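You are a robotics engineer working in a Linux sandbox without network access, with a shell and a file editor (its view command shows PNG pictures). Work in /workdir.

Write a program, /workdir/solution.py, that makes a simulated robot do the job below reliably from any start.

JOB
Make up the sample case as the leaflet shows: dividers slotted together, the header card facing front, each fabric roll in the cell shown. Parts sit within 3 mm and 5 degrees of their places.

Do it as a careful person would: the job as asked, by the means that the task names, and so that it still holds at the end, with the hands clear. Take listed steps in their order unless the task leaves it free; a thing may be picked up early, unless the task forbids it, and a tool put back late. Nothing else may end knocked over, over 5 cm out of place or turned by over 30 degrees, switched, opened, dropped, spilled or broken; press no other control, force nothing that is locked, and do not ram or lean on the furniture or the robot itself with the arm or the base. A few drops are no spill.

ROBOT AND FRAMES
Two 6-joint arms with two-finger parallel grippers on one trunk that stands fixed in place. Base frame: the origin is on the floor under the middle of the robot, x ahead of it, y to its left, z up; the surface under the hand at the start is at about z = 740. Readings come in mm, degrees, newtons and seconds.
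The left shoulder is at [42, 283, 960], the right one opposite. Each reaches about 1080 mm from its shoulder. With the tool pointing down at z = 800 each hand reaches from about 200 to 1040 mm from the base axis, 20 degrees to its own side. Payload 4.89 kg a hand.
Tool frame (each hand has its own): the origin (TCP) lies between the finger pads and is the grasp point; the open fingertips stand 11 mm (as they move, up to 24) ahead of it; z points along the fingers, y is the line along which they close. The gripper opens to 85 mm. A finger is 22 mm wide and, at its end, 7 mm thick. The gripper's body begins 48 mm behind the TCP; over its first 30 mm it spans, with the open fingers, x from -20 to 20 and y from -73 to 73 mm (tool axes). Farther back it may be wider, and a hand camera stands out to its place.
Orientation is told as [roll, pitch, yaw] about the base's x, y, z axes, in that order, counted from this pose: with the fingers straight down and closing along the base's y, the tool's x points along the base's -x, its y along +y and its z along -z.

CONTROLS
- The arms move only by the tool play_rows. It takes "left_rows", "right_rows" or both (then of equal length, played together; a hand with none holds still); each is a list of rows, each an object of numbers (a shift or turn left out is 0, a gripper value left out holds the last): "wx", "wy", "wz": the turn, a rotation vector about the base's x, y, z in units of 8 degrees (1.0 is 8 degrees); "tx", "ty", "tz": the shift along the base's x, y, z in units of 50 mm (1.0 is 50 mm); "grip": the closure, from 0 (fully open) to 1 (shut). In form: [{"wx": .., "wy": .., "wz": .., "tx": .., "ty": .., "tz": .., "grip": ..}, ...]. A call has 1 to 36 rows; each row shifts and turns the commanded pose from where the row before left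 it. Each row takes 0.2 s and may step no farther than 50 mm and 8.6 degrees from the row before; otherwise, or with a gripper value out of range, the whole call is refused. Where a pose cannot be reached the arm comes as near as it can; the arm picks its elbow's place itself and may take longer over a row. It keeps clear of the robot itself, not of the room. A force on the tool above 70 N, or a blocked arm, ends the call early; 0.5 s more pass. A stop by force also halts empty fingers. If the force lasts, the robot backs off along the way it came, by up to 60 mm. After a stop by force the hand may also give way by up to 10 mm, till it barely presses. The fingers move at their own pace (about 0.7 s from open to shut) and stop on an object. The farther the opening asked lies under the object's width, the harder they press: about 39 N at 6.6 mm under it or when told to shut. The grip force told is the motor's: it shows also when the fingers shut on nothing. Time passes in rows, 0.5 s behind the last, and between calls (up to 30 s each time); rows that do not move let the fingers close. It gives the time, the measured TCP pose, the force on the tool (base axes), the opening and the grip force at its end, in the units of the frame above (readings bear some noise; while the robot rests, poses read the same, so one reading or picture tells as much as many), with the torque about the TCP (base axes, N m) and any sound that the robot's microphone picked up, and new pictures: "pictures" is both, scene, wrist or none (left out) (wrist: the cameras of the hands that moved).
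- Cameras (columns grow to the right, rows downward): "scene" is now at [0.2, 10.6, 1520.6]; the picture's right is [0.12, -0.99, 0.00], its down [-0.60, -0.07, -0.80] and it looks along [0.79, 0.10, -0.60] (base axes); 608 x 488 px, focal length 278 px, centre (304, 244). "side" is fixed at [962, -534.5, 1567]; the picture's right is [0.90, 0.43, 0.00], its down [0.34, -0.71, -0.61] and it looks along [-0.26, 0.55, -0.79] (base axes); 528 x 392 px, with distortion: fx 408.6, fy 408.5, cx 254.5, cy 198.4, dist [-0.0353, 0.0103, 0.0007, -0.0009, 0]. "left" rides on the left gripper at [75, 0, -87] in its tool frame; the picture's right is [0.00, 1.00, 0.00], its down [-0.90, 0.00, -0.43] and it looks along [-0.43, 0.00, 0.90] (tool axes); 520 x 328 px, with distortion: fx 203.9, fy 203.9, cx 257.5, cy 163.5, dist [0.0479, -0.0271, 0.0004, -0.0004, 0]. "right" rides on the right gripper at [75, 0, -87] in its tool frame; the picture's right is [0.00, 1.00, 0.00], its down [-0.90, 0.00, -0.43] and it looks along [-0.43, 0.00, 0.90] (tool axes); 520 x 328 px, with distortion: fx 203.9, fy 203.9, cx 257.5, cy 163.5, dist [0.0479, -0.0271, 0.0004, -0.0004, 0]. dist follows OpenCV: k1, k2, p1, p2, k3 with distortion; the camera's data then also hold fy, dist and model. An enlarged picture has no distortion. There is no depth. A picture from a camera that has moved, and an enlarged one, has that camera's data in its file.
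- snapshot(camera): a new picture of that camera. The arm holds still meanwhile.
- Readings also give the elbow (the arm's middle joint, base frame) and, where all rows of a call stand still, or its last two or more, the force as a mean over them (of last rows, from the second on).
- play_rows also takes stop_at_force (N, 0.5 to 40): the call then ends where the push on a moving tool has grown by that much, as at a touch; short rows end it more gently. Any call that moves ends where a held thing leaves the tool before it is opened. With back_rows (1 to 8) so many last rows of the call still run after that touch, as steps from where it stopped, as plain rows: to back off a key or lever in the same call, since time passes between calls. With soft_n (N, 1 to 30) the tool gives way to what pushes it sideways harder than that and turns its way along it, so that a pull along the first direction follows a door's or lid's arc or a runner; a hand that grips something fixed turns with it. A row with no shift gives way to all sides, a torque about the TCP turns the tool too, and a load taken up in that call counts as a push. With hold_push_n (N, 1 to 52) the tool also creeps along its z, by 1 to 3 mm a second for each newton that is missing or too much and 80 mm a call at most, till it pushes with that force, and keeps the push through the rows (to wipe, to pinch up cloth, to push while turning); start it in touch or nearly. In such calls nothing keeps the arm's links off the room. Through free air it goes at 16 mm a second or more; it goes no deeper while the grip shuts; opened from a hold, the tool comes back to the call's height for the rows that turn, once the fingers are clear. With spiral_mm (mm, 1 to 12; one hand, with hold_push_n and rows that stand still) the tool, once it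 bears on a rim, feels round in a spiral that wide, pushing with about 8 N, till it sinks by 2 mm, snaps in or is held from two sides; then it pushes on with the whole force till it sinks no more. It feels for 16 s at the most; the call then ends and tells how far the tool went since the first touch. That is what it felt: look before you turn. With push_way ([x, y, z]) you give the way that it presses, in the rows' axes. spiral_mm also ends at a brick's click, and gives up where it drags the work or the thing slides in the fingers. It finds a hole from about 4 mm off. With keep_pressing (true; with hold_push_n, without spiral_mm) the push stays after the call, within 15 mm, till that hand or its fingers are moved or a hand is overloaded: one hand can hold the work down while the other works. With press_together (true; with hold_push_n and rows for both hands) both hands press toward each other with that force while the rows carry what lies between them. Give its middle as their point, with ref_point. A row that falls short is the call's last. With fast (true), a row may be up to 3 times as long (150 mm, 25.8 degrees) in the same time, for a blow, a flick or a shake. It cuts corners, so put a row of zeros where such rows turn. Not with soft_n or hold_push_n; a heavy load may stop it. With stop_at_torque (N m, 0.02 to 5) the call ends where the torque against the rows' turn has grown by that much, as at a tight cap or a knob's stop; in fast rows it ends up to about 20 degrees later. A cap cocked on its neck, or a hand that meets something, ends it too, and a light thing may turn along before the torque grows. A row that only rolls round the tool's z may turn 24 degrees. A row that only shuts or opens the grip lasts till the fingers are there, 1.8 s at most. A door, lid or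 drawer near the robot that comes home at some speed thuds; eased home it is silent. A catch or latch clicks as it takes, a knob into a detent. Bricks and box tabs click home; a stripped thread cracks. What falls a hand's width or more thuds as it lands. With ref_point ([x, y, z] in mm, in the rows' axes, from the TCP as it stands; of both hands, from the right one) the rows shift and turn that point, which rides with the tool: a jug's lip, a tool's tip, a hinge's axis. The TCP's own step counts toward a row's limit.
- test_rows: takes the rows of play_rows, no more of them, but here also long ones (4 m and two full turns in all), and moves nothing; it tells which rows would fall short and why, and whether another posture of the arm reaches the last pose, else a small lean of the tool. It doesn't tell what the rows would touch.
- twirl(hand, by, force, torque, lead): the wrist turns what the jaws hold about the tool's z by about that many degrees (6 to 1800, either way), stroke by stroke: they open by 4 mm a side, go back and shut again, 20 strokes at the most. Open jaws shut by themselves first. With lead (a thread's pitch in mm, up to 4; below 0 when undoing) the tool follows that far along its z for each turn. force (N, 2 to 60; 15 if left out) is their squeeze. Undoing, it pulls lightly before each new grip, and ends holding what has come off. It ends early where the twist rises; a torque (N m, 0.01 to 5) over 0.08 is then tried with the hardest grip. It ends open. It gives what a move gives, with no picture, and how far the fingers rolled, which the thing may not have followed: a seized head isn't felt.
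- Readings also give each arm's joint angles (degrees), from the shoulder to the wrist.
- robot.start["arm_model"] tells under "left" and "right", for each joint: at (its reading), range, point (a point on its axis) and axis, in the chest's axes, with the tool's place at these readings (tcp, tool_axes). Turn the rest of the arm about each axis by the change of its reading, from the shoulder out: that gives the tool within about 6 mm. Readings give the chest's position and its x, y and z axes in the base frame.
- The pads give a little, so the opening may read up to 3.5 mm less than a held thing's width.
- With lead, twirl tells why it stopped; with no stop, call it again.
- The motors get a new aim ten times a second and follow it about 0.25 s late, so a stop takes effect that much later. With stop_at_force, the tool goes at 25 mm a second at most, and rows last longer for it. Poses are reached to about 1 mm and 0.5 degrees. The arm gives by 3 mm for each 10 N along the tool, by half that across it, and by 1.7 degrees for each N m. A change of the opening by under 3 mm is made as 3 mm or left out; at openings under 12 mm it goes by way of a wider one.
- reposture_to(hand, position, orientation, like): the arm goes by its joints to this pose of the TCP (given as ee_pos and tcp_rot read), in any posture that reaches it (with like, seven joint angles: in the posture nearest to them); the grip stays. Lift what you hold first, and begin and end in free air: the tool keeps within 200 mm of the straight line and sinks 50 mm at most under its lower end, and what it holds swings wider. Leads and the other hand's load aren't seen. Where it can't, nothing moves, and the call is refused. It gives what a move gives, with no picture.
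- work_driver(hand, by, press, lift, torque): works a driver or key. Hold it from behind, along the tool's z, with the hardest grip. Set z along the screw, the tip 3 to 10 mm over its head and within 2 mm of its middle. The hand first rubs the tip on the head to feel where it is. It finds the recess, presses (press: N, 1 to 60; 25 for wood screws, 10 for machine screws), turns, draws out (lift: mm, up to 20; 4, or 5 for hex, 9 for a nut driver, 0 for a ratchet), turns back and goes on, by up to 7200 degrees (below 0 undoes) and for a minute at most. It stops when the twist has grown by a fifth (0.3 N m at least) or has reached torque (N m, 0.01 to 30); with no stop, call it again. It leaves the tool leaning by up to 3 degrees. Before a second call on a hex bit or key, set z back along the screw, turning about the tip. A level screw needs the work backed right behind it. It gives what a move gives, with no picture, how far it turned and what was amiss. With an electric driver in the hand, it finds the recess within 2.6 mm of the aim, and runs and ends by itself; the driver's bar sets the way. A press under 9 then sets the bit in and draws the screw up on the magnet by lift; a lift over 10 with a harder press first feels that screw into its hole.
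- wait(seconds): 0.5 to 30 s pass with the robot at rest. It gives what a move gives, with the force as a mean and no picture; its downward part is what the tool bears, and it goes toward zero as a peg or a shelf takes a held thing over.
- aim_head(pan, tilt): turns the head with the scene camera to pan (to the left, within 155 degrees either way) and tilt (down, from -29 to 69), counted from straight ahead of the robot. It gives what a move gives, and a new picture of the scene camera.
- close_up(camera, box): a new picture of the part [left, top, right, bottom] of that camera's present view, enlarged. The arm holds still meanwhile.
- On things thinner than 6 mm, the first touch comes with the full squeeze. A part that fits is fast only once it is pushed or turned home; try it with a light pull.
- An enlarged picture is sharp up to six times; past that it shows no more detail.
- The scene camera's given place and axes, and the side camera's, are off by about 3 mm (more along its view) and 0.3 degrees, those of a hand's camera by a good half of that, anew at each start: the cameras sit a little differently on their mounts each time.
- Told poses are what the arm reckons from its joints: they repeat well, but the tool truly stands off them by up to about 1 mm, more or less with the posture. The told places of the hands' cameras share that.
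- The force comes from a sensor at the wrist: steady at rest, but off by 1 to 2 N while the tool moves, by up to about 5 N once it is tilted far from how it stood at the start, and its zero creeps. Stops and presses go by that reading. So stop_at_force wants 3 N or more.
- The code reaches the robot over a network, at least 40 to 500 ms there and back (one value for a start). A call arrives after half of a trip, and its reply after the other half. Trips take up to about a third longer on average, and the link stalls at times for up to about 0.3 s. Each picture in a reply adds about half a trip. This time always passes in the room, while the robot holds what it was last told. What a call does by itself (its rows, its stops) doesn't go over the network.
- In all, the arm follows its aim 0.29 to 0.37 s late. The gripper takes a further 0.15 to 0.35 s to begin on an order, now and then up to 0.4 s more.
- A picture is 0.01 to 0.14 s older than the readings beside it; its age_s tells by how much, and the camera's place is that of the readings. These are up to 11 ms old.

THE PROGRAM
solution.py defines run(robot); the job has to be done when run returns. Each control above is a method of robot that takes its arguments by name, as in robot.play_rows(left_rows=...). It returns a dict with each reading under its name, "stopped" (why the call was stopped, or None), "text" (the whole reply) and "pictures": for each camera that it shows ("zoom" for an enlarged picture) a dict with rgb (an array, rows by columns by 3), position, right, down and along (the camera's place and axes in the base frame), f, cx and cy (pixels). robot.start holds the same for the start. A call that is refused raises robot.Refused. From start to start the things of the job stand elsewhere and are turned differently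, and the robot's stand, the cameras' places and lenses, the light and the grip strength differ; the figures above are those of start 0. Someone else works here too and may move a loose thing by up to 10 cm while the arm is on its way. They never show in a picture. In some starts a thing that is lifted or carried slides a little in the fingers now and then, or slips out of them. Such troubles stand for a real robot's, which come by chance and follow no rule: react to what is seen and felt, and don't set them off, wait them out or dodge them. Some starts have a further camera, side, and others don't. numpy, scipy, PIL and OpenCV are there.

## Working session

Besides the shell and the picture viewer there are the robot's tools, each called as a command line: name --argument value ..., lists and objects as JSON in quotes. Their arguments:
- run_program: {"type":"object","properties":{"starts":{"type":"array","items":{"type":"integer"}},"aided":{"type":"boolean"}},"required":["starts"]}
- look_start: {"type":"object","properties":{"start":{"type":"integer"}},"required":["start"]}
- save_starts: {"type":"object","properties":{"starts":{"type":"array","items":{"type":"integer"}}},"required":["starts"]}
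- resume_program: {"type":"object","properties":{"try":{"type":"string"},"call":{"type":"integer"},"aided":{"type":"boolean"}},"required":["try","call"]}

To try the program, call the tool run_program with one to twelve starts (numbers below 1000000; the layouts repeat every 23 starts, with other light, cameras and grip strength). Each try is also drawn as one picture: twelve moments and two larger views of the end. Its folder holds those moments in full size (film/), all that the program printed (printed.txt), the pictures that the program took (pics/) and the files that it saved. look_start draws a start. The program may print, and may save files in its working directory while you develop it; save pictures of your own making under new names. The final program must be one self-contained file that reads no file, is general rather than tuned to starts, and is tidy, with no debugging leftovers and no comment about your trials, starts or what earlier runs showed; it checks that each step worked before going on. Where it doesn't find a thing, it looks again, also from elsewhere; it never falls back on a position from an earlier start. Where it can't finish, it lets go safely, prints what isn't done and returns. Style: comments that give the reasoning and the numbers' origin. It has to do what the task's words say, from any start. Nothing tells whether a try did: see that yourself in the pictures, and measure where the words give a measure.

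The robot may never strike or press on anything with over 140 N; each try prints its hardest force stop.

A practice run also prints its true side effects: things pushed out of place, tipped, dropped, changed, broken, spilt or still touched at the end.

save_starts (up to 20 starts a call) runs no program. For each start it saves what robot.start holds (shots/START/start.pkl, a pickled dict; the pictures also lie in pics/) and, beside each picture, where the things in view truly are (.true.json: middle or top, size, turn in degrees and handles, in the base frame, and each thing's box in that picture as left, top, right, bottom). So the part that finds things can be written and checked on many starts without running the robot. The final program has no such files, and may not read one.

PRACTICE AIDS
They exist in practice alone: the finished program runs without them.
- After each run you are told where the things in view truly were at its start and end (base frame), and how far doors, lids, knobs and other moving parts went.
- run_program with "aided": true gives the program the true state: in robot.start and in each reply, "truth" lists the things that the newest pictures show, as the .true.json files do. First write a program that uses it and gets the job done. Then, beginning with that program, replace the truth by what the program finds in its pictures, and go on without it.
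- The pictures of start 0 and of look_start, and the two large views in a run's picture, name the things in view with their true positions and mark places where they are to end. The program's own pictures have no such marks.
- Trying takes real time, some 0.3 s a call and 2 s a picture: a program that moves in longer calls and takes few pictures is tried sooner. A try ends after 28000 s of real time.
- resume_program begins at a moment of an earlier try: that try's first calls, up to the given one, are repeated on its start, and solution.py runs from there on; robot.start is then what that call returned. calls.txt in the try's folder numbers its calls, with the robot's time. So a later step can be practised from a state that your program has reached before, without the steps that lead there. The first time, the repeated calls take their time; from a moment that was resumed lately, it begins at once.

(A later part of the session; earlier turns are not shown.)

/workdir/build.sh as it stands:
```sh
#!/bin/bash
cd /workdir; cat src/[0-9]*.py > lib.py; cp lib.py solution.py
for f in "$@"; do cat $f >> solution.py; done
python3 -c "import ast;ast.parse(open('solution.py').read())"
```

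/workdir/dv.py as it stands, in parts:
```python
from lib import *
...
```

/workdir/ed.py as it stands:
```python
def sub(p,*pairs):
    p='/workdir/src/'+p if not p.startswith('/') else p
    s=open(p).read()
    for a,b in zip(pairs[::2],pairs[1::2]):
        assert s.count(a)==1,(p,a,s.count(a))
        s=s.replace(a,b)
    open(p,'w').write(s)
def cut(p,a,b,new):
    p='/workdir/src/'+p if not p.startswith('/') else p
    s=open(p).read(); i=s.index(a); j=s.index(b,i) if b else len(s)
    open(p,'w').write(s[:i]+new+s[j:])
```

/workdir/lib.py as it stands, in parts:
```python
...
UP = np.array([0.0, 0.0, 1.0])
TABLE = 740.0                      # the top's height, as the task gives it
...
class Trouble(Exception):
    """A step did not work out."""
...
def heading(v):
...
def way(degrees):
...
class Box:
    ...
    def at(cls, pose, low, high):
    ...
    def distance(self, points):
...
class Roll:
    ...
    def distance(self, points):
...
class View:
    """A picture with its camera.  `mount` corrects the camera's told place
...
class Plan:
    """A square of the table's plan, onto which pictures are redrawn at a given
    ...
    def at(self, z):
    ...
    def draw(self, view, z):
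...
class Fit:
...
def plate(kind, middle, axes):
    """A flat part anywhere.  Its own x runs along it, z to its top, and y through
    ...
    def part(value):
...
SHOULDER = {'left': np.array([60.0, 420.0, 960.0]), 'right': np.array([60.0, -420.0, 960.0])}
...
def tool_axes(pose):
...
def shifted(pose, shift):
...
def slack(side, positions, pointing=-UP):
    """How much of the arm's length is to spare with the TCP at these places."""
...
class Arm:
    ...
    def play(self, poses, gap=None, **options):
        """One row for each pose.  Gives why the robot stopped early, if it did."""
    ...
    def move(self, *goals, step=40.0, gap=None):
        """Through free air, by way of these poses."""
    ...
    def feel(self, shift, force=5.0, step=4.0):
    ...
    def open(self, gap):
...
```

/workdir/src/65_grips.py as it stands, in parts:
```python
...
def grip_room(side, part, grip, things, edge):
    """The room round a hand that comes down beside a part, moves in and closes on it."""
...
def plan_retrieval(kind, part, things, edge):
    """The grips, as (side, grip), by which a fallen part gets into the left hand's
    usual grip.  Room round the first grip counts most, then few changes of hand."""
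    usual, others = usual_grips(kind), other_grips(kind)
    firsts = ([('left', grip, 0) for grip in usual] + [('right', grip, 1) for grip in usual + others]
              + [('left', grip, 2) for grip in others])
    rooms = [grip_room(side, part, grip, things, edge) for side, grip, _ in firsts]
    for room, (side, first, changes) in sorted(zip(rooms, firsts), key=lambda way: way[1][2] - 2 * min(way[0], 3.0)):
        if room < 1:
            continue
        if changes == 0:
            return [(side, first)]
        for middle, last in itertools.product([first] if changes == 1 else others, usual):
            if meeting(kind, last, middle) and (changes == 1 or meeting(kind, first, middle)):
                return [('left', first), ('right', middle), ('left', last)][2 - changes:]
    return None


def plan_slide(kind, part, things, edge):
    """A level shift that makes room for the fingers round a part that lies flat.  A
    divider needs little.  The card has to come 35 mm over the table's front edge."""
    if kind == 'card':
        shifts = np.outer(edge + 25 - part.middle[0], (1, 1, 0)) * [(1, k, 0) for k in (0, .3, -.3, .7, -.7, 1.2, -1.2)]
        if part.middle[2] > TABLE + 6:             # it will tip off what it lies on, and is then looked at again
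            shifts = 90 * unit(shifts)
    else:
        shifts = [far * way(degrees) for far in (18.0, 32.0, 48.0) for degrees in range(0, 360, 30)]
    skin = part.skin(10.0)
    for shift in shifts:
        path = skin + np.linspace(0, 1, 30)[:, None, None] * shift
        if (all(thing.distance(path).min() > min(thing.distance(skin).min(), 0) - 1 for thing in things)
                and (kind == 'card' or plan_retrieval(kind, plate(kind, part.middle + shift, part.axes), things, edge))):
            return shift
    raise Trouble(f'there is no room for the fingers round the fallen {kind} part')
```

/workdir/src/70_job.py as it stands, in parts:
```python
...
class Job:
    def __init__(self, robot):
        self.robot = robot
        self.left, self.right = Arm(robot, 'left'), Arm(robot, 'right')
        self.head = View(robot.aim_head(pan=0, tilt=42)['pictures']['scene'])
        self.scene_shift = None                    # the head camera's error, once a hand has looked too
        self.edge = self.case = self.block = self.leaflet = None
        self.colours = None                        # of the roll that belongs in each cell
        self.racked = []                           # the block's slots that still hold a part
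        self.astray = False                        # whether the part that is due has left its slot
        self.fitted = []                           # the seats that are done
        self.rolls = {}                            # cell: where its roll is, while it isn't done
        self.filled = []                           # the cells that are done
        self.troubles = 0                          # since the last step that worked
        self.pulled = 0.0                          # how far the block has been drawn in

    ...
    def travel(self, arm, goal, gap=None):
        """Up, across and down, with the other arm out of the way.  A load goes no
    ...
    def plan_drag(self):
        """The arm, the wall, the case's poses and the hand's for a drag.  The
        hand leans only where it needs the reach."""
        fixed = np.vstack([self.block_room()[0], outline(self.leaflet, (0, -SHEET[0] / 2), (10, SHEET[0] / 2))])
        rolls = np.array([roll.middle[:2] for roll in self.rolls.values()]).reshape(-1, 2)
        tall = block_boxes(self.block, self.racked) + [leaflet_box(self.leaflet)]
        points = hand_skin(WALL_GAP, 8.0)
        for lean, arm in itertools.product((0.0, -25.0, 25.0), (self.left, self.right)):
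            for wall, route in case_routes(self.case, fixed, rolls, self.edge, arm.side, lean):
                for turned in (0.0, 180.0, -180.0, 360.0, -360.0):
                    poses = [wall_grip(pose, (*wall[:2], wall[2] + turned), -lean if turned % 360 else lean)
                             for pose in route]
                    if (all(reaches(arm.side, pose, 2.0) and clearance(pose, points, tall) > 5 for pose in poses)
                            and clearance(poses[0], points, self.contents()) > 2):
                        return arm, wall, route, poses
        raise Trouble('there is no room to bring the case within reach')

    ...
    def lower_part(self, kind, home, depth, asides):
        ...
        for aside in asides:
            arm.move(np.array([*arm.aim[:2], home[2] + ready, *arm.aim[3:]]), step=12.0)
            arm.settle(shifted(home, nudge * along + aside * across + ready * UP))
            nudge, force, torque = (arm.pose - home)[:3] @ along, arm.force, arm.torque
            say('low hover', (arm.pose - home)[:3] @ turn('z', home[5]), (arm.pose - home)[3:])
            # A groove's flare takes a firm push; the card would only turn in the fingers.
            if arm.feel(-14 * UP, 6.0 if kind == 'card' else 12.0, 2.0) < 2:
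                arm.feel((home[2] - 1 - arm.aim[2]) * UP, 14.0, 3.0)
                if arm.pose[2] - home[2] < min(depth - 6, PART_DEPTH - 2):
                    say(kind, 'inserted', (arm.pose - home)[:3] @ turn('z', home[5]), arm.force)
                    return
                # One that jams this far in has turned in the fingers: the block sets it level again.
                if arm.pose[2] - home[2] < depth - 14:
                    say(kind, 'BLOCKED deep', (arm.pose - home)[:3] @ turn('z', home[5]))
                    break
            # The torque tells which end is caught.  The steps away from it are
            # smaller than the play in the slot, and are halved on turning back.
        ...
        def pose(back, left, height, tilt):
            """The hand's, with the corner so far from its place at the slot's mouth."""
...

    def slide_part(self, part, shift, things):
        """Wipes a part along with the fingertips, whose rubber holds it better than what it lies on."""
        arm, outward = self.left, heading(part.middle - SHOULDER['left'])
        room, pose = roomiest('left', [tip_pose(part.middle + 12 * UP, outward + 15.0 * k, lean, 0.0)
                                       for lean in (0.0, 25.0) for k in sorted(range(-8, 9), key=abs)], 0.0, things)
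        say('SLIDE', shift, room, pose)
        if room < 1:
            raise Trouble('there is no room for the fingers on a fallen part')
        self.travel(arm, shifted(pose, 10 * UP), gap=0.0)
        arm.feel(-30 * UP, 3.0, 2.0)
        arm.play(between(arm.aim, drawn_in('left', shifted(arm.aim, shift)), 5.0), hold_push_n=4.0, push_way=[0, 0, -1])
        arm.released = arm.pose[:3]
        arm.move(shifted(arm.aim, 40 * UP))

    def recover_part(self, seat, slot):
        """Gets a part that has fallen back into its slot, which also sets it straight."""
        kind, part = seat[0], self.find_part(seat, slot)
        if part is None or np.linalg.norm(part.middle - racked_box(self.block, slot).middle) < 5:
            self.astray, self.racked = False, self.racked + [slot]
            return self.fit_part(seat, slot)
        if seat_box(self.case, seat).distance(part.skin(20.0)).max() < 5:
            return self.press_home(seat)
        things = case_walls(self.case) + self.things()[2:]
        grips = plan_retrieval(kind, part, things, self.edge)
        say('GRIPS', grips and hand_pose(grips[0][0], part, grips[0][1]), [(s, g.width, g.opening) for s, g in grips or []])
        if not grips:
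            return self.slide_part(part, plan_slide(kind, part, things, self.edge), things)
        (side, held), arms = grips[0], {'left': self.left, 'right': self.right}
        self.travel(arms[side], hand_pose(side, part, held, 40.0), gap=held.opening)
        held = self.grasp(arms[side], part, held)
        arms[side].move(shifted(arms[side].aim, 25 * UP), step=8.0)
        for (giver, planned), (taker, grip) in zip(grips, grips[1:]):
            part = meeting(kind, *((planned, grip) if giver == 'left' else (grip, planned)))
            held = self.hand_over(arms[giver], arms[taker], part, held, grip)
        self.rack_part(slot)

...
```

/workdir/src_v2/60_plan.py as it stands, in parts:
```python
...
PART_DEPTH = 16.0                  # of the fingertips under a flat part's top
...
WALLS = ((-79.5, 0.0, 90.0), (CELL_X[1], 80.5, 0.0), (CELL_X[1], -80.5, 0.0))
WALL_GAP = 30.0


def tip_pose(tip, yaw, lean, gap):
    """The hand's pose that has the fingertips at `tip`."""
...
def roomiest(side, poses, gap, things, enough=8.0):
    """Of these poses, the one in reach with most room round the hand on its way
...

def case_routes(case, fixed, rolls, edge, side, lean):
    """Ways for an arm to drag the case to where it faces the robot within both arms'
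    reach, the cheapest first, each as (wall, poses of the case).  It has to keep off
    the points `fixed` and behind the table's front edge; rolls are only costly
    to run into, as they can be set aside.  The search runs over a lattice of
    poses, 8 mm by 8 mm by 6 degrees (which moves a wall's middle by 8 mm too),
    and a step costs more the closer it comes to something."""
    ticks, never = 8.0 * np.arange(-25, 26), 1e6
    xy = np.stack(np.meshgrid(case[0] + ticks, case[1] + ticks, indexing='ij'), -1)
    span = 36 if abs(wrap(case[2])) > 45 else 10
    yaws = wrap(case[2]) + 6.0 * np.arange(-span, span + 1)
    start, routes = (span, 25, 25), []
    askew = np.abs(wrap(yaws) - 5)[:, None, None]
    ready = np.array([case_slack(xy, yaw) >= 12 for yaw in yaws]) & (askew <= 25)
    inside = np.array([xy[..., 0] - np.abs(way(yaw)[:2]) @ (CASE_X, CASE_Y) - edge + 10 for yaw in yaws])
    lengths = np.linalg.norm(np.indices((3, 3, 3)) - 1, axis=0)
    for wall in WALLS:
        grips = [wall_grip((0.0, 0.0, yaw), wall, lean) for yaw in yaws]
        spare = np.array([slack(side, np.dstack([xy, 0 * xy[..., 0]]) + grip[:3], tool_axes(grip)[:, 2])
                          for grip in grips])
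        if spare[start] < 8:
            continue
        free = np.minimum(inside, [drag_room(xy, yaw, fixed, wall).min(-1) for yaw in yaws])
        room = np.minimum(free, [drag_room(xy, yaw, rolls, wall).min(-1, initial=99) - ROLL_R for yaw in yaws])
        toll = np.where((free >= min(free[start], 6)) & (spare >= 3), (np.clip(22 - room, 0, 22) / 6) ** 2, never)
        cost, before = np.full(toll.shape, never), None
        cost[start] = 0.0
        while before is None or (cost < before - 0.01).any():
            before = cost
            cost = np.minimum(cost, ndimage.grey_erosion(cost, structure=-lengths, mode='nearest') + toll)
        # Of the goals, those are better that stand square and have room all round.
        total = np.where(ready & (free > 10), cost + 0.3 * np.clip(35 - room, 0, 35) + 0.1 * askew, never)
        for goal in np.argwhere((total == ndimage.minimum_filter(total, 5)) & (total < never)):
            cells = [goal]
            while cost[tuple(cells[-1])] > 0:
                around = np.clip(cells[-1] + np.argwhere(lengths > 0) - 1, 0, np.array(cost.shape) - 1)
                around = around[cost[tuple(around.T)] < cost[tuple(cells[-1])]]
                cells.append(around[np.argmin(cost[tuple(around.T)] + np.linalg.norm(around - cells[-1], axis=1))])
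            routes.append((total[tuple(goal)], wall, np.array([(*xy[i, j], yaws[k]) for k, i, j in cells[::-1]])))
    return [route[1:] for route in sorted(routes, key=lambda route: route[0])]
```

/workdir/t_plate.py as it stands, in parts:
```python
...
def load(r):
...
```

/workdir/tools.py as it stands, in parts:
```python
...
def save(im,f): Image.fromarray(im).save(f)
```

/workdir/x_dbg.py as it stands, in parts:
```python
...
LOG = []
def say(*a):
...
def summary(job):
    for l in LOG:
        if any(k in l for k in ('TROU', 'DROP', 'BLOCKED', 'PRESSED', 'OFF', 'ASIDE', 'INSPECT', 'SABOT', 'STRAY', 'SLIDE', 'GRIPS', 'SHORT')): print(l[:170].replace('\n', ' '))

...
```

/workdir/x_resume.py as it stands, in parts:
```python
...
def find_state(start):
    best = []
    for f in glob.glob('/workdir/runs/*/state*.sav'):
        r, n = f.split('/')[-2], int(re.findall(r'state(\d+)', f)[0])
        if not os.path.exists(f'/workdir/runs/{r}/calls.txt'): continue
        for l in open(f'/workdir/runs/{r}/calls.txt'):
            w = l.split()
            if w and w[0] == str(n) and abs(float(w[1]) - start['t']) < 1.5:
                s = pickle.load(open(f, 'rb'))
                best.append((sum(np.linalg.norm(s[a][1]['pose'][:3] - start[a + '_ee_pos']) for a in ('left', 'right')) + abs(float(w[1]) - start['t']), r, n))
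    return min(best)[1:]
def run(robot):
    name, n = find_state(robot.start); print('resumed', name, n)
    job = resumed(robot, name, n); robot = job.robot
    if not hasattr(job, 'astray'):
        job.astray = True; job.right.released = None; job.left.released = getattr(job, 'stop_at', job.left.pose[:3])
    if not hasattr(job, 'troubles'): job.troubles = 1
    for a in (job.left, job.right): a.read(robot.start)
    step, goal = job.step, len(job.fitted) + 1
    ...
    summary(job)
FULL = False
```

View /workdir/v/a.png

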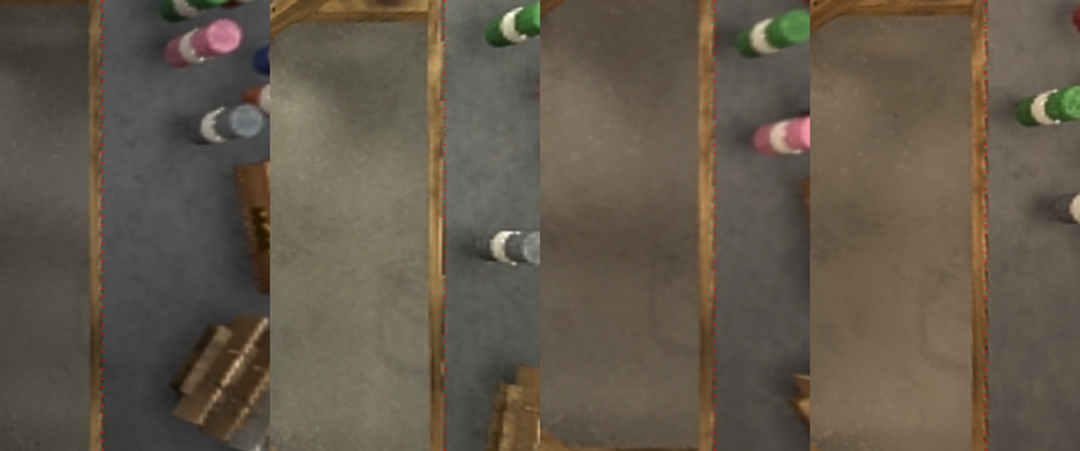

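```bash
cd /workdir && cat > /tmp/e4.py <<'EOF'
from ed import *
cut('65_grips.py','    rooms = [grip_room(side','        if changes == 0:','''    ways = []
    for side, grip, changes in firsts:
        room, lean = grip_room(side, part, grip, things, edge), (part.axes @ tool_axes(grip.pose))[2, 2]
        ways += [(changes + 2 * lean - 2 * min(room, 3.0), side, grip, changes)] if room > 1 else []
    for _, side, first, changes in sorted(ways, key=lambda way: way[0]):
''')
sub('65_grips.py','Room round the first grip counts most, then few changes of hand."""','Room round the first grip counts most, then few changes of hand\n    and little lean."""')
EOF
PYTHONPATH=. python /tmp/e4.py && ./build.sh x_dbg.py x_resume.py && python t_grip.py | grep runs | cut -c1-90; sed -i "s#glob.glob('/workdir/runs/\*/state\*.sav')#[f for p in SOURCES for f in glob.glob(f'/workdir/runs/{p}/state*.sav')]#; s/^FULL = False/FULL = False; SOURCES = ['02[2567]_*']/" x_resume.py; ./build.sh x_dbg.py x_resume.py
```

```text
runs/027_start112 cross 0.4 4.7 [741.63  46.78 813.91  -0.18  -0.14   1.33]
runs/027_start113 long 0.3 11.3 [795.25 236.24 814.65   0.63   0.79 -86.  ]
runs/027_start114 cross 1.1 28.4 [740.15  96.82 840.54   2.05 -36.67  46.36]
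runs/027_start115 cross 1.5 19.1 [ 741.7   129.42  796.74   16.45    8.89 -103.14]
runs/027_start116 long 1.4 37.6 [809.77 180.55 823.46   0.47 -11.19 -89.66]
runs/027_start117 long 0.3 15.6 [753.18 301.06 801.72   6.63  -9.11 -98.5 ]
runs/027_start118 cross 0.9 25.1 [ 896.05  290.67  809.48    0.17   -0.04 -130.52]
runs/027_start119 cross 0.4 3.9 [826.77 178.66 786.76   0.38  -0.1  -83.23]
runs/027_start120 card 0.2 None None
runs/027_start121 cross 0.4 4.0 [755.98 -96.2  813.85  -1.42   0.16  27.58]
runs/027_start122 cross 0.3 3.2 [ 839.55  103.17  805.27   14.16  -11.57 -137.1 ]
runs/027_start123 cross 1.6 12.9 [754.28 154.26 797.29  -0.17  -0.    85.9 ]
```

resume_program --try "022_start49" --call 26

```text
start 49: the program ran to its end; ended at 298 s after 121 calls; force stops 0; side effects: none; picture: runs/040_start49/film.png
truly, at the start (base frame, mm): sample case middle [852.0, 106.0, 769.0], turned -90.0 degrees; long divider middle [844.0, 379.0, 768.0], turned -123.0 degrees; cross divider middle [911.0, 335.0, 768.0], turned -123.0 degrees; long divider middle [877.0, 357.0, 768.0], turned -123.0 degrees; cross divider middle [944.0, 313.0, 768.0], turned -123.0 degrees; header card middle [975.0, 293.0, 810.0], turned -123.0 degrees; fabric roll middle [811.0, -133.0, 775.0], turned -86.0 degrees; fabric roll middle [883.0, -230.0, 775.0], turned -51.0 degrees; fabric roll middle [622.0, 56.0, 775.0], turned -98.0 degrees; fabric roll middle [896.0, -58.0, 775.0], turned -99.0 degrees; fabric roll middle [648.0, -190.0, 775.0], turned -40.0 degrees; fabric roll middle [988.0, -103.0, 775.0], turned -119.0 degrees; fabric roll middle [723.0, -130.0, 775.0], turned -95.0 degrees; fabric roll middle [812.0, -236.0, 775.0], turned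 -94.0 degrees; fabric roll middle [821.0, -51.0, 775.0], turned -89.0 degrees; slotted block middle [911.0, 335.0, 750.0], turned -123.0 degrees
truly, at the end (base frame, mm): sample case middle [852.0, 106.0, 769.0], turned -90.0 degrees; long divider middle [871.0, 106.0, 767.0], turned 90.0 degrees; cross divider middle [818.0, 395.0, 768.0], turned -124.0 degrees; long divider middle [786.0, 416.0, 768.0], turned -124.0 degrees; cross divider middle [852.0, 373.0, 768.0], turned -124.0 degrees; header card middle [880.0, 354.0, 810.0], turned -124.0 degrees; fabric roll middle [811.0, -133.0, 775.0], turned -86.0 degrees; fabric roll middle [883.0, -230.0, 775.0], turned -51.0 degrees; fabric roll middle [622.0, 56.0, 775.0], turned -98.0 degrees; fabric roll middle [896.0, -58.0, 775.0], turned -99.0 degrees; fabric roll middle [648.0, -190.0, 775.0], turned -40.0 degrees; fabric roll middle [988.0, -103.0, 775.0], turned -119.0 degrees; fabric roll middle [723.0, -130.0, 775.0], turned -95.0 degrees; fabric roll middle [812.0, -236.0, 775.0], turned -94.0 degrees; fabric roll middle [821.0, -51.0, 775.0], turned -89.0 degrees
resumed 022_start49 26
RECOVERED
INSPECT 3 [899.3  -59.4  773.15] 0.17 0.93
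STRAY 0.84 [763.96 394.71 780.85] [-0.55 -0.83  0.  ] [ 0.2  -0.12  0.97]
GRIPS [ 734.83  337.88  810.66  -13.47   -0.26 -123.5 ] [('left', 3.0, 22.0), ('right', 3.0, 22.0), ('left', 3.0, 22.0)]
long BLOCKED [0.02 0.01 7.44] [-0.   -0.36  5.5 ] [0.01 0.06 0.04] -10.08
long BLOCKED [1.   0.89 7.44] [-0.17  0.25  4.9 ] [0.05 0.09 0.  ] -17.04
long BLOCKED [ 2.32 -0.39  7.24] [0.06 1.36 4.6 ] [-0.05  0.18 -0.01] -40.42
long BLOCKED [2.58 1.58 7.54] [-0.72  0.36  3.9 ] [0.   0.19 0.02] -40.91
long BLOCKED [ 4.62 -1.86  7.44] [ 1.44 -0.72  5.  ] [ 0.07  0.09 -0.02] -32.67
long BLOCKED [5.63 2.41 7.44] [1.3  0.03 4.1 ] [-0.05  0.1   0.02] -38.96
long BLOCKED [ 5.82 -2.03  7.64] [-1.36 -0.3   4.5 ] [-0.08 -0.06 -0.02] 26.79
TROUBLE the long part does not go in
INSPECT 1 [ 887.33 -230.84  770.88] 0.08 0.94
STRAY 0.9 [753.71 442.62 769.72] [-0.56 -0.83  0.  ] [ 0. -0.  1.]
```

resume_program --try "022_start48" --call 56

```text
start 48: the program ran to its end; ended at 399 s after 118 calls; force stops 0; side effects: none; picture: runs/041_start48/film.png
truly, at the start (base frame, mm): sample case middle [835.0, 128.0, 769.0], turned 91.0 degrees; long divider middle [762.0, 384.0, 768.0], turned -111.0 degrees; cross divider middle [836.0, 355.0, 768.0], turned -111.0 degrees; long divider middle [799.0, 369.0, 768.0], turned -111.0 degrees; cross divider middle [874.0, 340.0, 768.0], turned -111.0 degrees; header card middle [908.0, 326.0, 810.0], turned -111.0 degrees; fabric roll middle [928.0, -131.0, 775.0], turned -88.0 degrees; fabric roll middle [940.0, -195.0, 775.0], turned -76.0 degrees; fabric roll middle [791.0, -114.0, 775.0], turned -96.0 degrees; fabric roll middle [934.0, -30.0, 775.0], turned -97.0 degrees; fabric roll middle [630.0, -189.0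, 775.0], turned -64.0 degrees; fabric roll middle [857.0, -118.0, 775.0], turned 61.0 degrees; fabric roll middle [706.0, -152.0, 775.0], turned -82.0 degrees; fabric roll middle [825.0, -190.0, 775.0], turned -74.0 degrees; fabric roll middle [681.0, -28.0, 775.0], turned -54.0 degrees; slotted block middle [836.0, 355.0, 750.0], turned -111.0 degrees
truly, at the end (base frame, mm): sample case middle [834.0, 103.0, 769.0], turned -65.0 degrees; long divider middle [851.0, 110.0, 767.0], turned -65.0 degrees; cross divider middle [830.0, 358.0, 768.0], turned -112.0 degrees; long divider middle [809.0, 90.0, 767.0], turned 115.0 degrees; cross divider middle [866.0, 343.0, 768.0], turned -112.0 degrees; header card middle [898.0, 330.0, 810.0], turned -112.0 degrees; fabric roll middle [928.0, -131.0, 775.0], turned -88.0 degrees; fabric roll middle [940.0, -195.0, 775.0], turned -76.0 degrees; fabric roll middle [791.0, -114.0, 775.0], turned -96.0 degrees; fabric roll middle [934.0, -30.0, 775.0], turned -97.0 degrees; fabric roll middle [630.0, -189.0, 775.0], turned -64.0 degrees; fabric roll middle [857.0, -118.0, 775.0], turned 61.0 degrees; fabric roll middle [706.0, -152.0, 775.0], turned -82.0 degrees; fabric roll middle [825.0, -190.0, 775.0], turned -74.0 degrees; fabric roll middle [681.0, -28.0, 775.0], turned -54.0 degrees
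resumed 022_start48 56
RECOVERED
INSPECT 3 [936.59 -29.27 771.13] 0.29 0.98
STRAY 0.87 [806.31 360.54 762.56] [0.36 0.93 0.  ] [ 0.93 -0.36  0.02]
GRIPS None []
SLIDE [-9.   15.59  0.  ] 14.52 [806.31 360.54 798.79   0.     0.    -4.56]
STRAY 0.86 [802.14 369.38 763.03] [0.36 0.93 0.  ] [ 0.93 -0.36  0.01]
GRIPS None []
SLIDE [ 9.   15.59  0.  ] 15.03 [802.14 369.38 799.27   0.     0.    -3.9 ]
STRAY 0.89 [807.53 377.09 762.81] [0.36 0.93 0.  ] [ 0.93 -0.36  0.02]
GRIPS None []
SLIDE [15.59  9.    0.  ] 14.81 [807.53 377.09 799.05   0.     0.    -3.29]
STRAY 0.88 [815.4  382.12 762.44] [-0.36 -0.93 -0.  ] [ 0.93 -0.36  0.03]
GRIPS None []
SLIDE [ 9.   15.59  0.  ] 14.07 [815.4  382.12 798.68   0.     0.    -2.87]
STRAY 0.9 [818.63 389.9  762.66] [-0.36 -0.93 -0.  ] [ 0.93 -0.36  0.04]
GRIPS [ 843.83  456.78  787.05    2.24    0.21 -111.4 ] [('left', np.float64(40.0), np.float64(49.0)), ('right', 3.0, 22.0), ('left', 3.0, 22.0)]
```

resume_program --try "027_start120" --call 76

```text
start 120: the program ran to its end; ended at 271 s after 43 calls; force stops 0; side effects: none; picture: runs/042_start120/film.png
truly, at the start (base frame, mm): sample case middle [890.0, 70.0, 769.0], turned -96.0 degrees; long divider middle [697.0, 263.0, 768.0], turned -81.0 degrees; cross divider middle [776.0, 277.0, 768.0], turned -81.0 degrees; long divider middle [736.0, 270.0, 768.0], turned -81.0 degrees; cross divider middle [815.0, 283.0, 768.0], turned -81.0 degrees; header card middle [852.0, 289.0, 810.0], turned -81.0 degrees; fabric roll middle [849.0, -165.0, 775.0], turned -121.0 degrees; fabric roll middle [1019.0, -153.0, 775.0], turned -96.0 degrees; fabric roll middle [676.0, 29.0, 775.0], turned -122.0 degrees; fabric roll middle [946.0, -110.0,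 775.0], turned -92.0 degrees; fabric roll middle [690.0, -257.0, 775.0], turned 137.0 degrees; fabric roll middle [917.0, -176.0, 775.0], turned -104.0 degrees; fabric roll middle [763.0, -178.0, 775.0], turned -63.0 degrees; fabric roll middle [928.0, -246.0, 775.0], turned -72.0 degrees; fabric roll middle [788.0, -91.0, 775.0], turned 61.0 degrees; slotted block middle [776.0, 277.0, 750.0], turned -81.0 degrees
truly, at the end (base frame, mm): sample case middle [865.0, 70.0, 769.0], turned -79.0 degrees; long divider middle [883.0, 73.0, 767.0], turned -79.0 degrees; cross divider middle [776.0, 277.0, 768.0], turned -81.0 degrees; long divider middle [837.0, 64.0, 767.0], turned -79.0 degrees; cross divider middle [816.0, 283.0, 768.0], turned -81.0 degrees; header card middle [947.0, 242.0, 741.0], turned -93.0 degrees; fabric roll middle [849.0, -165.0, 775.0], turned -121.0 degrees; fabric roll middle [1019.0, -153.0, 775.0], turned -96.0 degrees; fabric roll middle [676.0, 29.0, 775.0], turned -122.0 degrees; fabric roll middle [946.0, -110.0, 775.0], turned -92.0 degrees; fabric roll middle [690.0, -257.0, 775.0], turned 137.0 degrees; fabric roll middle [917.0, -176.0, 775.0], turned -104.0 degrees; fabric roll middle [763.0, -178.0, 775.0], turned -63.0 degrees; fabric roll middle [928.0, -246.0, 775.0], turned -72.0 degrees; fabric roll middle [788.0, -91.0, 775.0], turned 61.0 degrees
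resumed 027_start120 76
FAILED there is no room for the fingers round the fallen card part
STRAY 0.97 [947.26 241.97 743.77] [ 0.06  1.   -0.  ] [ 1.   -0.06  0.  ]
GRIPS None []
TROUBLE there is no room for the fingers round the fallen card part
INSPECT 7 [ 929.05 -243.38  773.11] 0.05 0.94
STRAY 0.96 [947.35 242.12 743.54] [ 0.06  1.   -0.  ] [ 1.   -0.06  0.  ]
GRIPS None []
TROUBLE there is no room for the fingers round the fallen card part
STRAY 0.97 [947.42 242.09 743.44] [0.06 1.   0.  ] [ 1.   -0.06  0.  ]
GRIPS None []
TROUBLE there is no room for the fingers round the fallen card part
```

resume_program --try "022_start56" --call 60

```text
start 56: the program ran to its end; ended at 2659 s after 791 calls; force stops 0; side effects: none; picture: runs/043_start56/film.png
truly, at the start (base frame, mm): sample case middle [821.0, 20.0, 769.0], turned -91.0 degrees; long divider middle [726.0, 236.0, 768.0], turned -89.0 degrees; cross divider middle [806.0, 237.0, 768.0], turned -89.0 degrees; long divider middle [766.0, 237.0, 768.0], turned -89.0 degrees; cross divider middle [846.0, 238.0, 768.0], turned -89.0 degrees; header card middle [884.0, 238.0, 810.0], turned -89.0 degrees; fabric roll middle [857.0, -221.0, 775.0], turned -87.0 degrees; fabric roll middle [932.0, -278.0, 775.0], turned -90.0 degrees; fabric roll middle [667.0, -62.0, 775.0], turned -14.0 degrees; fabric roll middle [985.0, -107.0, 775.0], turned 49.0 degrees; fabric roll middle [693.0, -209.0, 775.0], turned -116.0 degrees; fabric roll middle [1014.0, -178.0, 775.0], turned -121.0 degrees; fabric roll middle [734.0, -114.0, 775.0], turned 111.0 degrees; fabric roll middle [841.0, -332.0, 775.0], turned -108.0 degrees; fabric roll middle [818.0, -139.0, 775.0], turned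 -66.0 degrees; slotted block middle [806.0, 237.0, 750.0], turned -89.0 degrees
truly, at the end (base frame, mm): sample case middle [821.0, 20.0, 769.0], turned -91.0 degrees; long divider middle [840.0, 19.0, 767.0], turned -91.0 degrees; cross divider middle [808.0, 237.0, 768.0], turned -89.0 degrees; long divider middle [793.0, 21.0, 767.0], turned -91.0 degrees; cross divider middle [847.0, 238.0, 768.0], turned -89.0 degrees; header card middle [781.0, 205.0, 780.0], turned 179.0 degrees; fabric roll middle [857.0, -221.0, 775.0], turned -87.0 degrees; fabric roll middle [932.0, -278.0, 775.0], turned -90.0 degrees; fabric roll middle [667.0, -62.0, 775.0], turned -14.0 degrees; fabric roll middle [985.0, -107.0, 775.0], turned 49.0 degrees; fabric roll middle [693.0, -209.0, 775.0], turned -116.0 degrees; fabric roll middle [1014.0, -178.0, 775.0], turned -121.0 degrees; fabric roll middle [734.0, -114.0, 775.0], turned 111.0 degrees; fabric roll middle [841.0, -332.0, 775.0], turned -108.0 degrees; fabric roll middle [818.0, -139.0, 775.0], turned -66.0 degrees
 0.34]
GRIPS None []
SLIDE [-90.  -0.  -0.] 15.52 [779.08 207.71 821.19   0.     0.   -16.45]
STRAY 0.89 [778.99 207.76 784.94] [-0.04 -1.    0.05] [ 0.94 -0.02  0.34]
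GRIPS None []
SLIDE [-90.  -0.  -0.] 15.59 [778.99 207.76 821.17   0.     0.   -16.45]
STRAY 0.89 [778.86 207.87 785.3 ] [-0.04 -1.    0.06] [ 0.94 -0.02  0.34]
GRIPS None []
SLIDE [-90.  -0.  -0.] 15.91 [778.86 207.87 821.54   0.     0.   -16.44]
STRAY 0.87 [778.71 207.88 784.89] [-0.04 -1.    0.06] [ 0.94 -0.02  0.34]
GRIPS None []
SLIDE [-90.  -0.  -0.] 15.79 [778.71 207.88 821.13   0.     0.   -16.44]
STRAY 0.9 [778.99 207.74 785.14] [-0.04 -1.    0.05] [ 0.94 -0.02  0.34]
GRIPS None []
SLIDE [-90.  -0.  -0.] 15.7 [778.99 207.74 821.37   0.     0.   -16.45]
STRAY 0.9 [779.13 207.84 785.11] [-0.04 -1.    0.06] [ 0.94 -0.02  0.34]
GRIPS None []
SLIDE [-90.  -0.  -0.] 15.57 [779.13 207.84 821.34   0.     0.   -16.44]
STRAY 0.88 [778.65 207.92 785.62] [-0.04 -1.    0.07] [ 0.94 -0.02  0.34]
GRIPS None []
SLIDE [-90.  -0.  -0.] 16.26 [778.65 207.92 821.86   0.     0.   -16.44]
STRAY 0.9 [779.21 207.79 785.43] [-0.04 -1.    0.06] [ 0.94 -0.02  0.34]
GRIPS None []
SLIDE [-90.  -0.  -0.] 15.7 [779.21 207.79 821.66   0.     0.   -16.44]
STRAY 0.89 [778.77 207.98 785.19] [-0.04 -1.    0.06] [ 0.94 -0.02  0.34]
GRIPS None []
SLIDE [-90.  -0.  -0.] 15.91 [778.77 207.98 821.43   0.     0.   -16.44]
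STRAY 0.9 [778.92 207.82 785.51] [-0.04 -1.    0.06] [ 0.94 -0.02  0.34]
GRIPS None []
SLIDE [-90.  -0.  -0.] 15.97 [778.92 207.82 821.74   0.     0.   -16.44]
STRAY 0.88 [779.1  207.87 784.84] [-0.04 -1.    0.06] [ 0.94 -0.01  0.34]
GRIPS None []
SLIDE [-90.  -0.  -0.] 15.44 [779.1  207.87 821.08   0.     0.   -16.44]
STRAY 0.89 [779.08 207.88 785.26] [-0.04 -1.    0.06] [ 0.94 -0.02  0.34]
GRIPS None []
SLIDE [-90.  -0.  -0.] 15.7 [779.08 207.88 821.49   0.     0.   -16.44]
STRAY 0.89 [778.96 207.88 785.28] [-0.04 -1.    0.06] [ 0.94 -0.01  0.34]
GRIPS None []
SLIDE [-90.  -0.  -0.] 15.81 [778.96 207.88 821.51   0.     0.   -16.44]
STRAY 0.9 [779.   207.9  785.34] [-0.04 -1.    0.06] [ 0.94 -0.01  0.34]
GRIPS None []
SLIDE [-90.  -0.  -0.] 15.81 [779.   207.9  821.58   0.     0.   -16.44]
STRAY 0.88 [778.89 207.92 784.97] [-0.03 -1.    0.06] [ 0.94 -0.01  0.34]
GRIPS None []
SLIDE [-90.  -0.  -0.] 15.68 [778.89 207.92 821.21   0.     0.   -16.44]
STRAY 0.9 [778.9  207.82 785.19] [-0.04 -1.    0.06] [ 0.94 -0.01  0.34]
GRIPS None []
SLIDE [-90.  -0.  -0.] 15.81 [778.9  207.82 821.43   0.     0.   -16.44]
```

```bash
cd /workdir && cat > /tmp/e5.py <<'EOF'
from ed import *
sub('60_plan.py','''def case_routes(''','''def way_costs(toll, start):
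    """The cost of the cheapest way over a lattice from `start` to each cell.  A step
    costs its length and the toll of the cell that it leads to."""
    lengths = np.linalg.norm(np.indices((3,) * toll.ndim) - 1, axis=0)
    cost, before = np.full(toll.shape, NEVER), None
    cost[start] = 0.0
    while before is None or (cost < before - 0.01).any():
        before = cost
        cost = np.minimum(cost, ndimage.grey_erosion(cost, structure=-lengths, mode='nearest') + toll)
    return cost


def way_to(goal, cost):
    """The cells of the cheapest way to `goal`."""
    cells, steps = [np.array(goal)], np.argwhere(np.ones((3,) * cost.ndim)) - 1
    while cost[tuple(cells[-1])] > 0:
        around = np.clip(cells[-1] + steps, 0, np.array(cost.shape) - 1)
        around = around[cost[tuple(around.T)] < cost[tuple(cells[-1])]]
        cells.append(around[np.argmin(cost[tuple(around.T)] + np.linalg.norm(around - cells[-1], axis=1))])
    return cells[::-1]


def case_routes(''',
'''    ticks, never = 8.0 * np.arange(-25, 26), 1e6
''','''    ticks = 8.0 * np.arange(-25, 26)
''','''    lengths = np.linalg.norm(np.indices((3, 3, 3)) - 1, axis=0)
    for wall''','''    for wall''','''WALL_GAP = 30.0
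''','''WALL_GAP = 30.0
NEVER = 1e6                        # the cost of a way that is barred
''')
cut('60_plan.py','        toll = np.where((free >=','    return [route[1:]','''        toll = np.where((free >= min(free[start], 6)) & (spare >= 3), (np.clip(22 - room, 0, 22) / 6) ** 2, NEVER)
        cost = way_costs(toll, start)
        # Of the goals, those are better that stand square and have room all round.
        total = np.where(ready & (free > 10), cost + 0.3 * np.clip(35 - room, 0, 35) + 0.1 * askew, NEVER)
        for goal in np.argwhere((total == ndimage.minimum_filter(total, 5)) & (total < NEVER)):
            poses = [(*xy[i, j], yaws[k]) for k, i, j in way_to(goal, cost)]
            routes.append((total[tuple(goal)], wall, np.array(poses)))
''')
cut('65_grips.py','def plan_slide(',None,'''def divider_slide(kind, part, things, edge):
    """The places through which to slide a divider that lies flat, till the fingers
    have room round it.  It follows them 10 mm late."""
    skin = part.skin(10.0)
    for far, degrees in itertools.product((15.0, 30.0, 45.0), range(0, 360, 30)):
        shifts = np.outer(np.arange(5.0, far + 16, 5.0), way(degrees))
        if (all(thing.distance(skin + shifts[:, None]).min() > min(thing.distance(skin).min(), 0) - 1 for thing in things)
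                and plan_retrieval(kind, plate(kind, part.middle + far * way(degrees), part.axes), things, edge)):
            return part.middle + shifts
    raise Trouble('there is no room for the fingers round a fallen divider')


def card_slide(part, things, edge):
    """The places through which to slide the card, when it lies flat, till it stands
    35 mm over the table's front edge.  Its corners are 87 mm from its middle."""
    places = Plan(part.middle, 480.0, 8.0).at(TABLE + 10)
    room = np.min([thing.distance(places) for thing in things], 0)
    allowed = (slack('left', places + 50 * UP) > 0) & (np.abs(places[..., 1]) < 520)
    cost = way_costs(np.where(allowed, (np.clip(100 - room, 0, None) / 10) ** 2, NEVER), (60, 60))
    goal = np.unravel_index(np.argmin(np.where(places[..., 0] < edge + 22, cost, NEVER)), cost.shape)
    if cost[goal] >= NEVER or cost[goal] == 0:
        raise Trouble('there is no room for the fingers round the fallen card')
    route = [places[i, j] for i, j in way_to(goal, cost)]
    # It will tip off anything that it lies on, and has to be looked at again then.
    return route if part.middle[2] < TABLE + 7 else route[:14]
''')
sub('70_job.py','''            return self.slide_part(part, plan_slide(kind, part, things, self.edge), things)
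''','''            route = card_slide(part, things, self.edge) if kind == 'card' else divider_slide(kind, part, things, self.edge)
            return self.slide_part(part, route, things)
''','min(depth - 6, PART_DEPTH - 2)','min(depth - 3, PART_DEPTH - 2)',
'''        self.troubles = 0                          # since''','''        self.slides = 0                            # how often a fallen part has been slid along
        self.troubles = 0                          # since''')
cut('70_job.py','    def slide_part(','    def recover_part','''    def slide_part(self, part, route, things):
        """Wipes a part along with the fingertips, whose rubber holds it better than what it lies on."""
        arm, outward = self.left, heading(part.middle - SHOULDER['left'])
        shifts = [(place - part.middle) * (1, 1, 0) for place in route]
        room, start = roomiest('left', [tip_pose(part.middle + 12 * UP, outward + 15.0 * k, lean, 0.0)
                                        for lean in (0.0, 25.0) for k in sorted(range(-8, 9), key=abs)], 0.0, things)
        say('SLIDE', shifts[-1], room, start)
        self.slides += 1
        if room < 1 or self.slides > 6:
            raise Trouble('a fallen part does not come to where it can be taken')
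        self.travel(arm, shifted(start, 10 * UP), gap=0.0)
        arm.feel(-30 * UP, 3.0, 2.0)
        say('SLIDE from', arm.pose, arm.force)
        arm.play([shifted(arm.aim, shift) for shift in shifts], hold_push_n=4.0, push_way=[0, 0, -1])
        say('SLIDE to', arm.pose, arm.force, arm.text[:100])
        arm.released = arm.pose[:3]
        arm.move(shifted(arm.aim, 40 * UP))

''')
sub('x_resume.py'.join(['/workdir/','']),"job.astray = True;","job.astray = True; job.slides = 0;")
sub('/workdir/x_dbg.py',"    for l in LOG:\n","    for l in LOG[-160:] if len(LOG) > 2000 else LOG:\n")
EOF
PYTHONPATH=. python /tmp/e5.py && ./build.sh x_dbg.py x_resume.py; python - <<'EOF'
from dv import *
ims=[]
for s in (0,5,9):
    st=pickle.load(open(f'shots/{s}/start.pkl','rb')); v=View(st['pictures']['scene'])
    plan=Plan((800.,0.),900.,5.0); im,seen=plan.draw(v,TABLE)
    im=im.astype(np.uint8); im[[180-120,180+120],::4]=(255,0,0); ims.append(im[:,90:300])
Image.fromarray(np.hstack(ims)).save('v/a.png')
EOF
```

```text
(no output)
```

View /workdir/v/a.png

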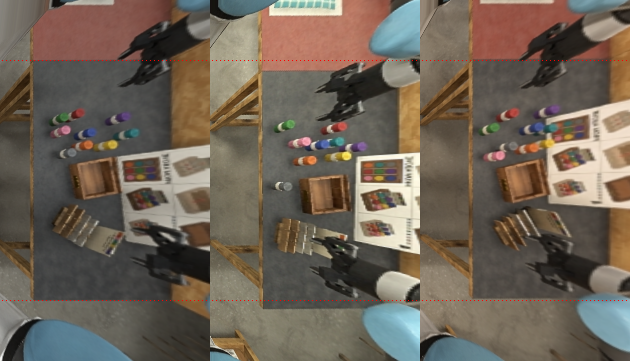

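resume_program --try "027_start120" --call 76

```text
start 120: the program ran to its end; ended at 377 s after 76 calls; force stops 0; side effects: none; picture: runs/044_start120/film.png
truly, at the start (base frame, mm): sample case middle [890.0, 70.0, 769.0], turned -96.0 degrees; long divider middle [697.0, 263.0, 768.0], turned -81.0 degrees; cross divider middle [776.0, 277.0, 768.0], turned -81.0 degrees; long divider middle [736.0, 270.0, 768.0], turned -81.0 degrees; cross divider middle [815.0, 283.0, 768.0], turned -81.0 degrees; header card middle [852.0, 289.0, 810.0], turned -81.0 degrees; fabric roll middle [849.0, -165.0, 775.0], turned -121.0 degrees; fabric roll middle [1019.0, -153.0, 775.0], turned -96.0 degrees; fabric roll middle [676.0, 29.0, 775.0], turned -122.0 degrees; fabric roll middle [946.0, -110.0, 775.0], turned -92.0 degrees; fabric roll middle [690.0, -257.0, 775.0], turned 137.0 degrees; fabric roll middle [917.0, -176.0, 775.0], turned -104.0 degrees; fabric roll middle [763.0, -178.0, 775.0], turned -63.0 degrees; fabric roll middle [928.0, -246.0, 775.0], turned -72.0 degrees; fabric roll middle [788.0, -91.0, 775.0], turned 61.0 degrees; slotted block middle [776.0, 277.0, 750.0], turned -81.0 degrees
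truly, at the end (base frame, mm): sample case middle [865.0, 70.0, 769.0], turned -79.0 degrees; long divider middle [883.0, 73.0, 767.0], turned -79.0 degrees; cross divider middle [776.0, 277.0, 768.0], turned -81.0 degrees; long divider middle [837.0, 64.0, 767.0], turned -79.0 degrees; cross divider middle [816.0, 283.0, 768.0], turned -81.0 degrees; header card middle [636.0, 457.0, 741.0], turned -94.0 degrees; fabric roll middle [849.0, -165.0, 775.0], turned -121.0 degrees; fabric roll middle [1019.0, -153.0, 775.0], turned -96.0 degrees; fabric roll middle [676.0, 29.0, 775.0], turned -122.0 degrees; fabric roll middle [946.0, -110.0, 775.0], turned -92.0 degrees; fabric roll middle [690.0, -257.0, 775.0], turned 137.0 degrees; fabric roll middle [917.0, -176.0, 775.0], turned -104.0 degrees; fabric roll middle [763.0, -178.0, 775.0], turned -63.0 degrees; fabric roll middle [928.0, -246.0, 775.0], turned -72.0 degrees; fabric roll middle [788.0, -91.0, 775.0], turned 61.0 degrees
resumed 027_start120 76
FAILED the left hand did not get there: it fell short
STRAY 0.97 [947.29 241.98 743.75] [ 0.06  1.   -0.  ] [ 1.   -0.06  0.  ]
GRIPS None []
SLIDE [-312.  216.    0.] 15.75 [947.29 241.98 779.99   0.     0.   -11.34]
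SLIDE from [946.9 243.7 767.   -0.1   0.1 -11.4] [0.4 0.  1.1]
SLIDE to [635.6 459.5 766.6   0.    0.  -11.4] [2.9 0.1 4.2] t: 195.9 left_ee_pos: [635.6, 459.5, 766.6] left_tcp_rot: [0.0, 0.0, -11.4] left_ft_force: [2.9, 0.1
STRAY 1.0 [636.17 457.78 743.04] [0.07 1.   0.  ] [ 1.   -0.07  0.  ]
GRIPS [565.06 452.29 742.9  -90.1    0.05 111.12] [('left', 3.0, 22.0), ('right', 3.0, 22.0), ('left', 3.0, 22.0)]
SHORT left [541.  433.6 961.4 -83.9   0.1 112.9] [527.75 437.87 742.83 -90.1    0.05 111.12] 100.4, 91.2] left_elbow: [340.0, 475.0, 1275.0] right_ee_pos: [430.2, -520.0,
TROUBLE the left hand did not get there: it fell short
STRAY 1.0 [636.1  457.7  742.75] [ 0.07  1.   -0.  ] [ 1.   -0.07  0.  ]
GRIPS [564.99 452.21 742.41 -90.23   0.19 111.12] [('left', 3.0, 22.0), ('right', 3.0, 22.0), ('left', 3.0, 22.0)]
SHORT left [539.  433.2 962.9 -84.    0.1 113.2] [527.67 437.8  742.26 -90.23   0.19 111.12] 101.0, 91.3] left_elbow: [339.1, 473.1, 1276.1] right_ee_pos: [430.2, -520.0,
TROUBLE the left hand did not get there: it fell short
INSPECT 7 [ 929.22 -243.67  773.18] 0.04 0.95
STRAY 1.0 [636.15 457.89 742.76] [0.07 1.   0.  ] [ 1.   -0.07  0.  ]
GRIPS [565.04 452.39 742.45 -90.23   0.08 111.12] [('left', 3.0, 22.0), ('right', 3.0, 22.0), ('left', 3.0, 22.0)]
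SHORT left [539.8 434.7 964.7 -84.3   0.5 113.1] [527.73 437.97 742.3  -90.23   0.08 111.12] .4, 91.5] left_elbow: [337.8, 475.0, 1277.0] right_ee_pos: [429.9, -518.7, 10
TROUBLE the left hand did not get there: it fell short
STRAY 1.0 [636.24 457.71 743.03] [ 0.07  1.   -0.  ] [ 1.   -0.07  0.  ]
GRIPS [565.13 452.2  742.72 -90.22   0.13 111.13] [('left', 3.0, 22.0), ('right', 3.0, 22.0), ('left', 3.0, 22.0)]
SHORT left [539.1 433.1 963.4 -84.    0.6 113.3] [527.82 437.78 742.57 -90.22   0.13 111.13] 1.2, 91.8] left_elbow: [338.0, 472.2, 1277.0] right_ee_pos: [429.9, -519.0, 1
TROUBLE the left hand did not get there: it fell short
```

```bash
cd /workdir && grep -m1 -A8 SHORT runs/044_start120/log.txt | cut -c1-700 | head -3; python - <<'EOF'
from dv import *
st=pickle.load(open('shots/0/start.pkl','rb'))
m=st['arm_model']['left']
print({k:v for k,v in m.items() if k!='joints'} if isinstance(m,dict) else '')
for j in m['joints']: print(j)
EOF
```

```text
SHORT left [541.  433.6 961.4 -83.9   0.1 112.9] [527.75 437.87 742.83 -90.1    0.05 111.12] 100.4, 91.2]
left_elbow: [340.0, 475.0, 1275.0]
right_ee_pos: [430.2, -520.0, 1060.1]
{'at': [7.52, 18.11, 0.0, 85.6, 103.73, 89.94, 7.47], 'range': [[-170.0, 170.0], [-95.0, 112.0], [0.0, 0.0], [2.0, 164.0], [-66.0, 273.0], [-170.0, 170.0], [-175.0, 175.0]], 'point': [[60.0, 420.0, 0.0], [41.9, 283.2, 0.0], [41.9, 283.2, 0.0], [190.1, 395.8, 403.9], [567.6, 345.9, 311.0], [551.0, 220.0, 311.0], [650.2, 206.8, 211.1]], 'axis': [[0.0, 0.0, -1.0], [0.1309, 0.9914, 0.0], [0.0, 0.0, 0.0], [0.1309, 0.9914, 0.0], [-0.1309, -0.9914, 0.0], [0.9914, -0.1309, 0.0003], [-0.0001, 0.001, 1.0]], 'slides': [False, False, False, False, False, False, False], 'tcp': [650.2, 206.6, 69.0], 'tool_axes': [[-1.0, 0.001, -0.0001], [0.001, 1.0, -0.001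], [0.0001, -0.001, -1.0]]}Traceback (most recent call last):
  File "<stdin>", line 5, in <module>
KeyError: 'joints'
```

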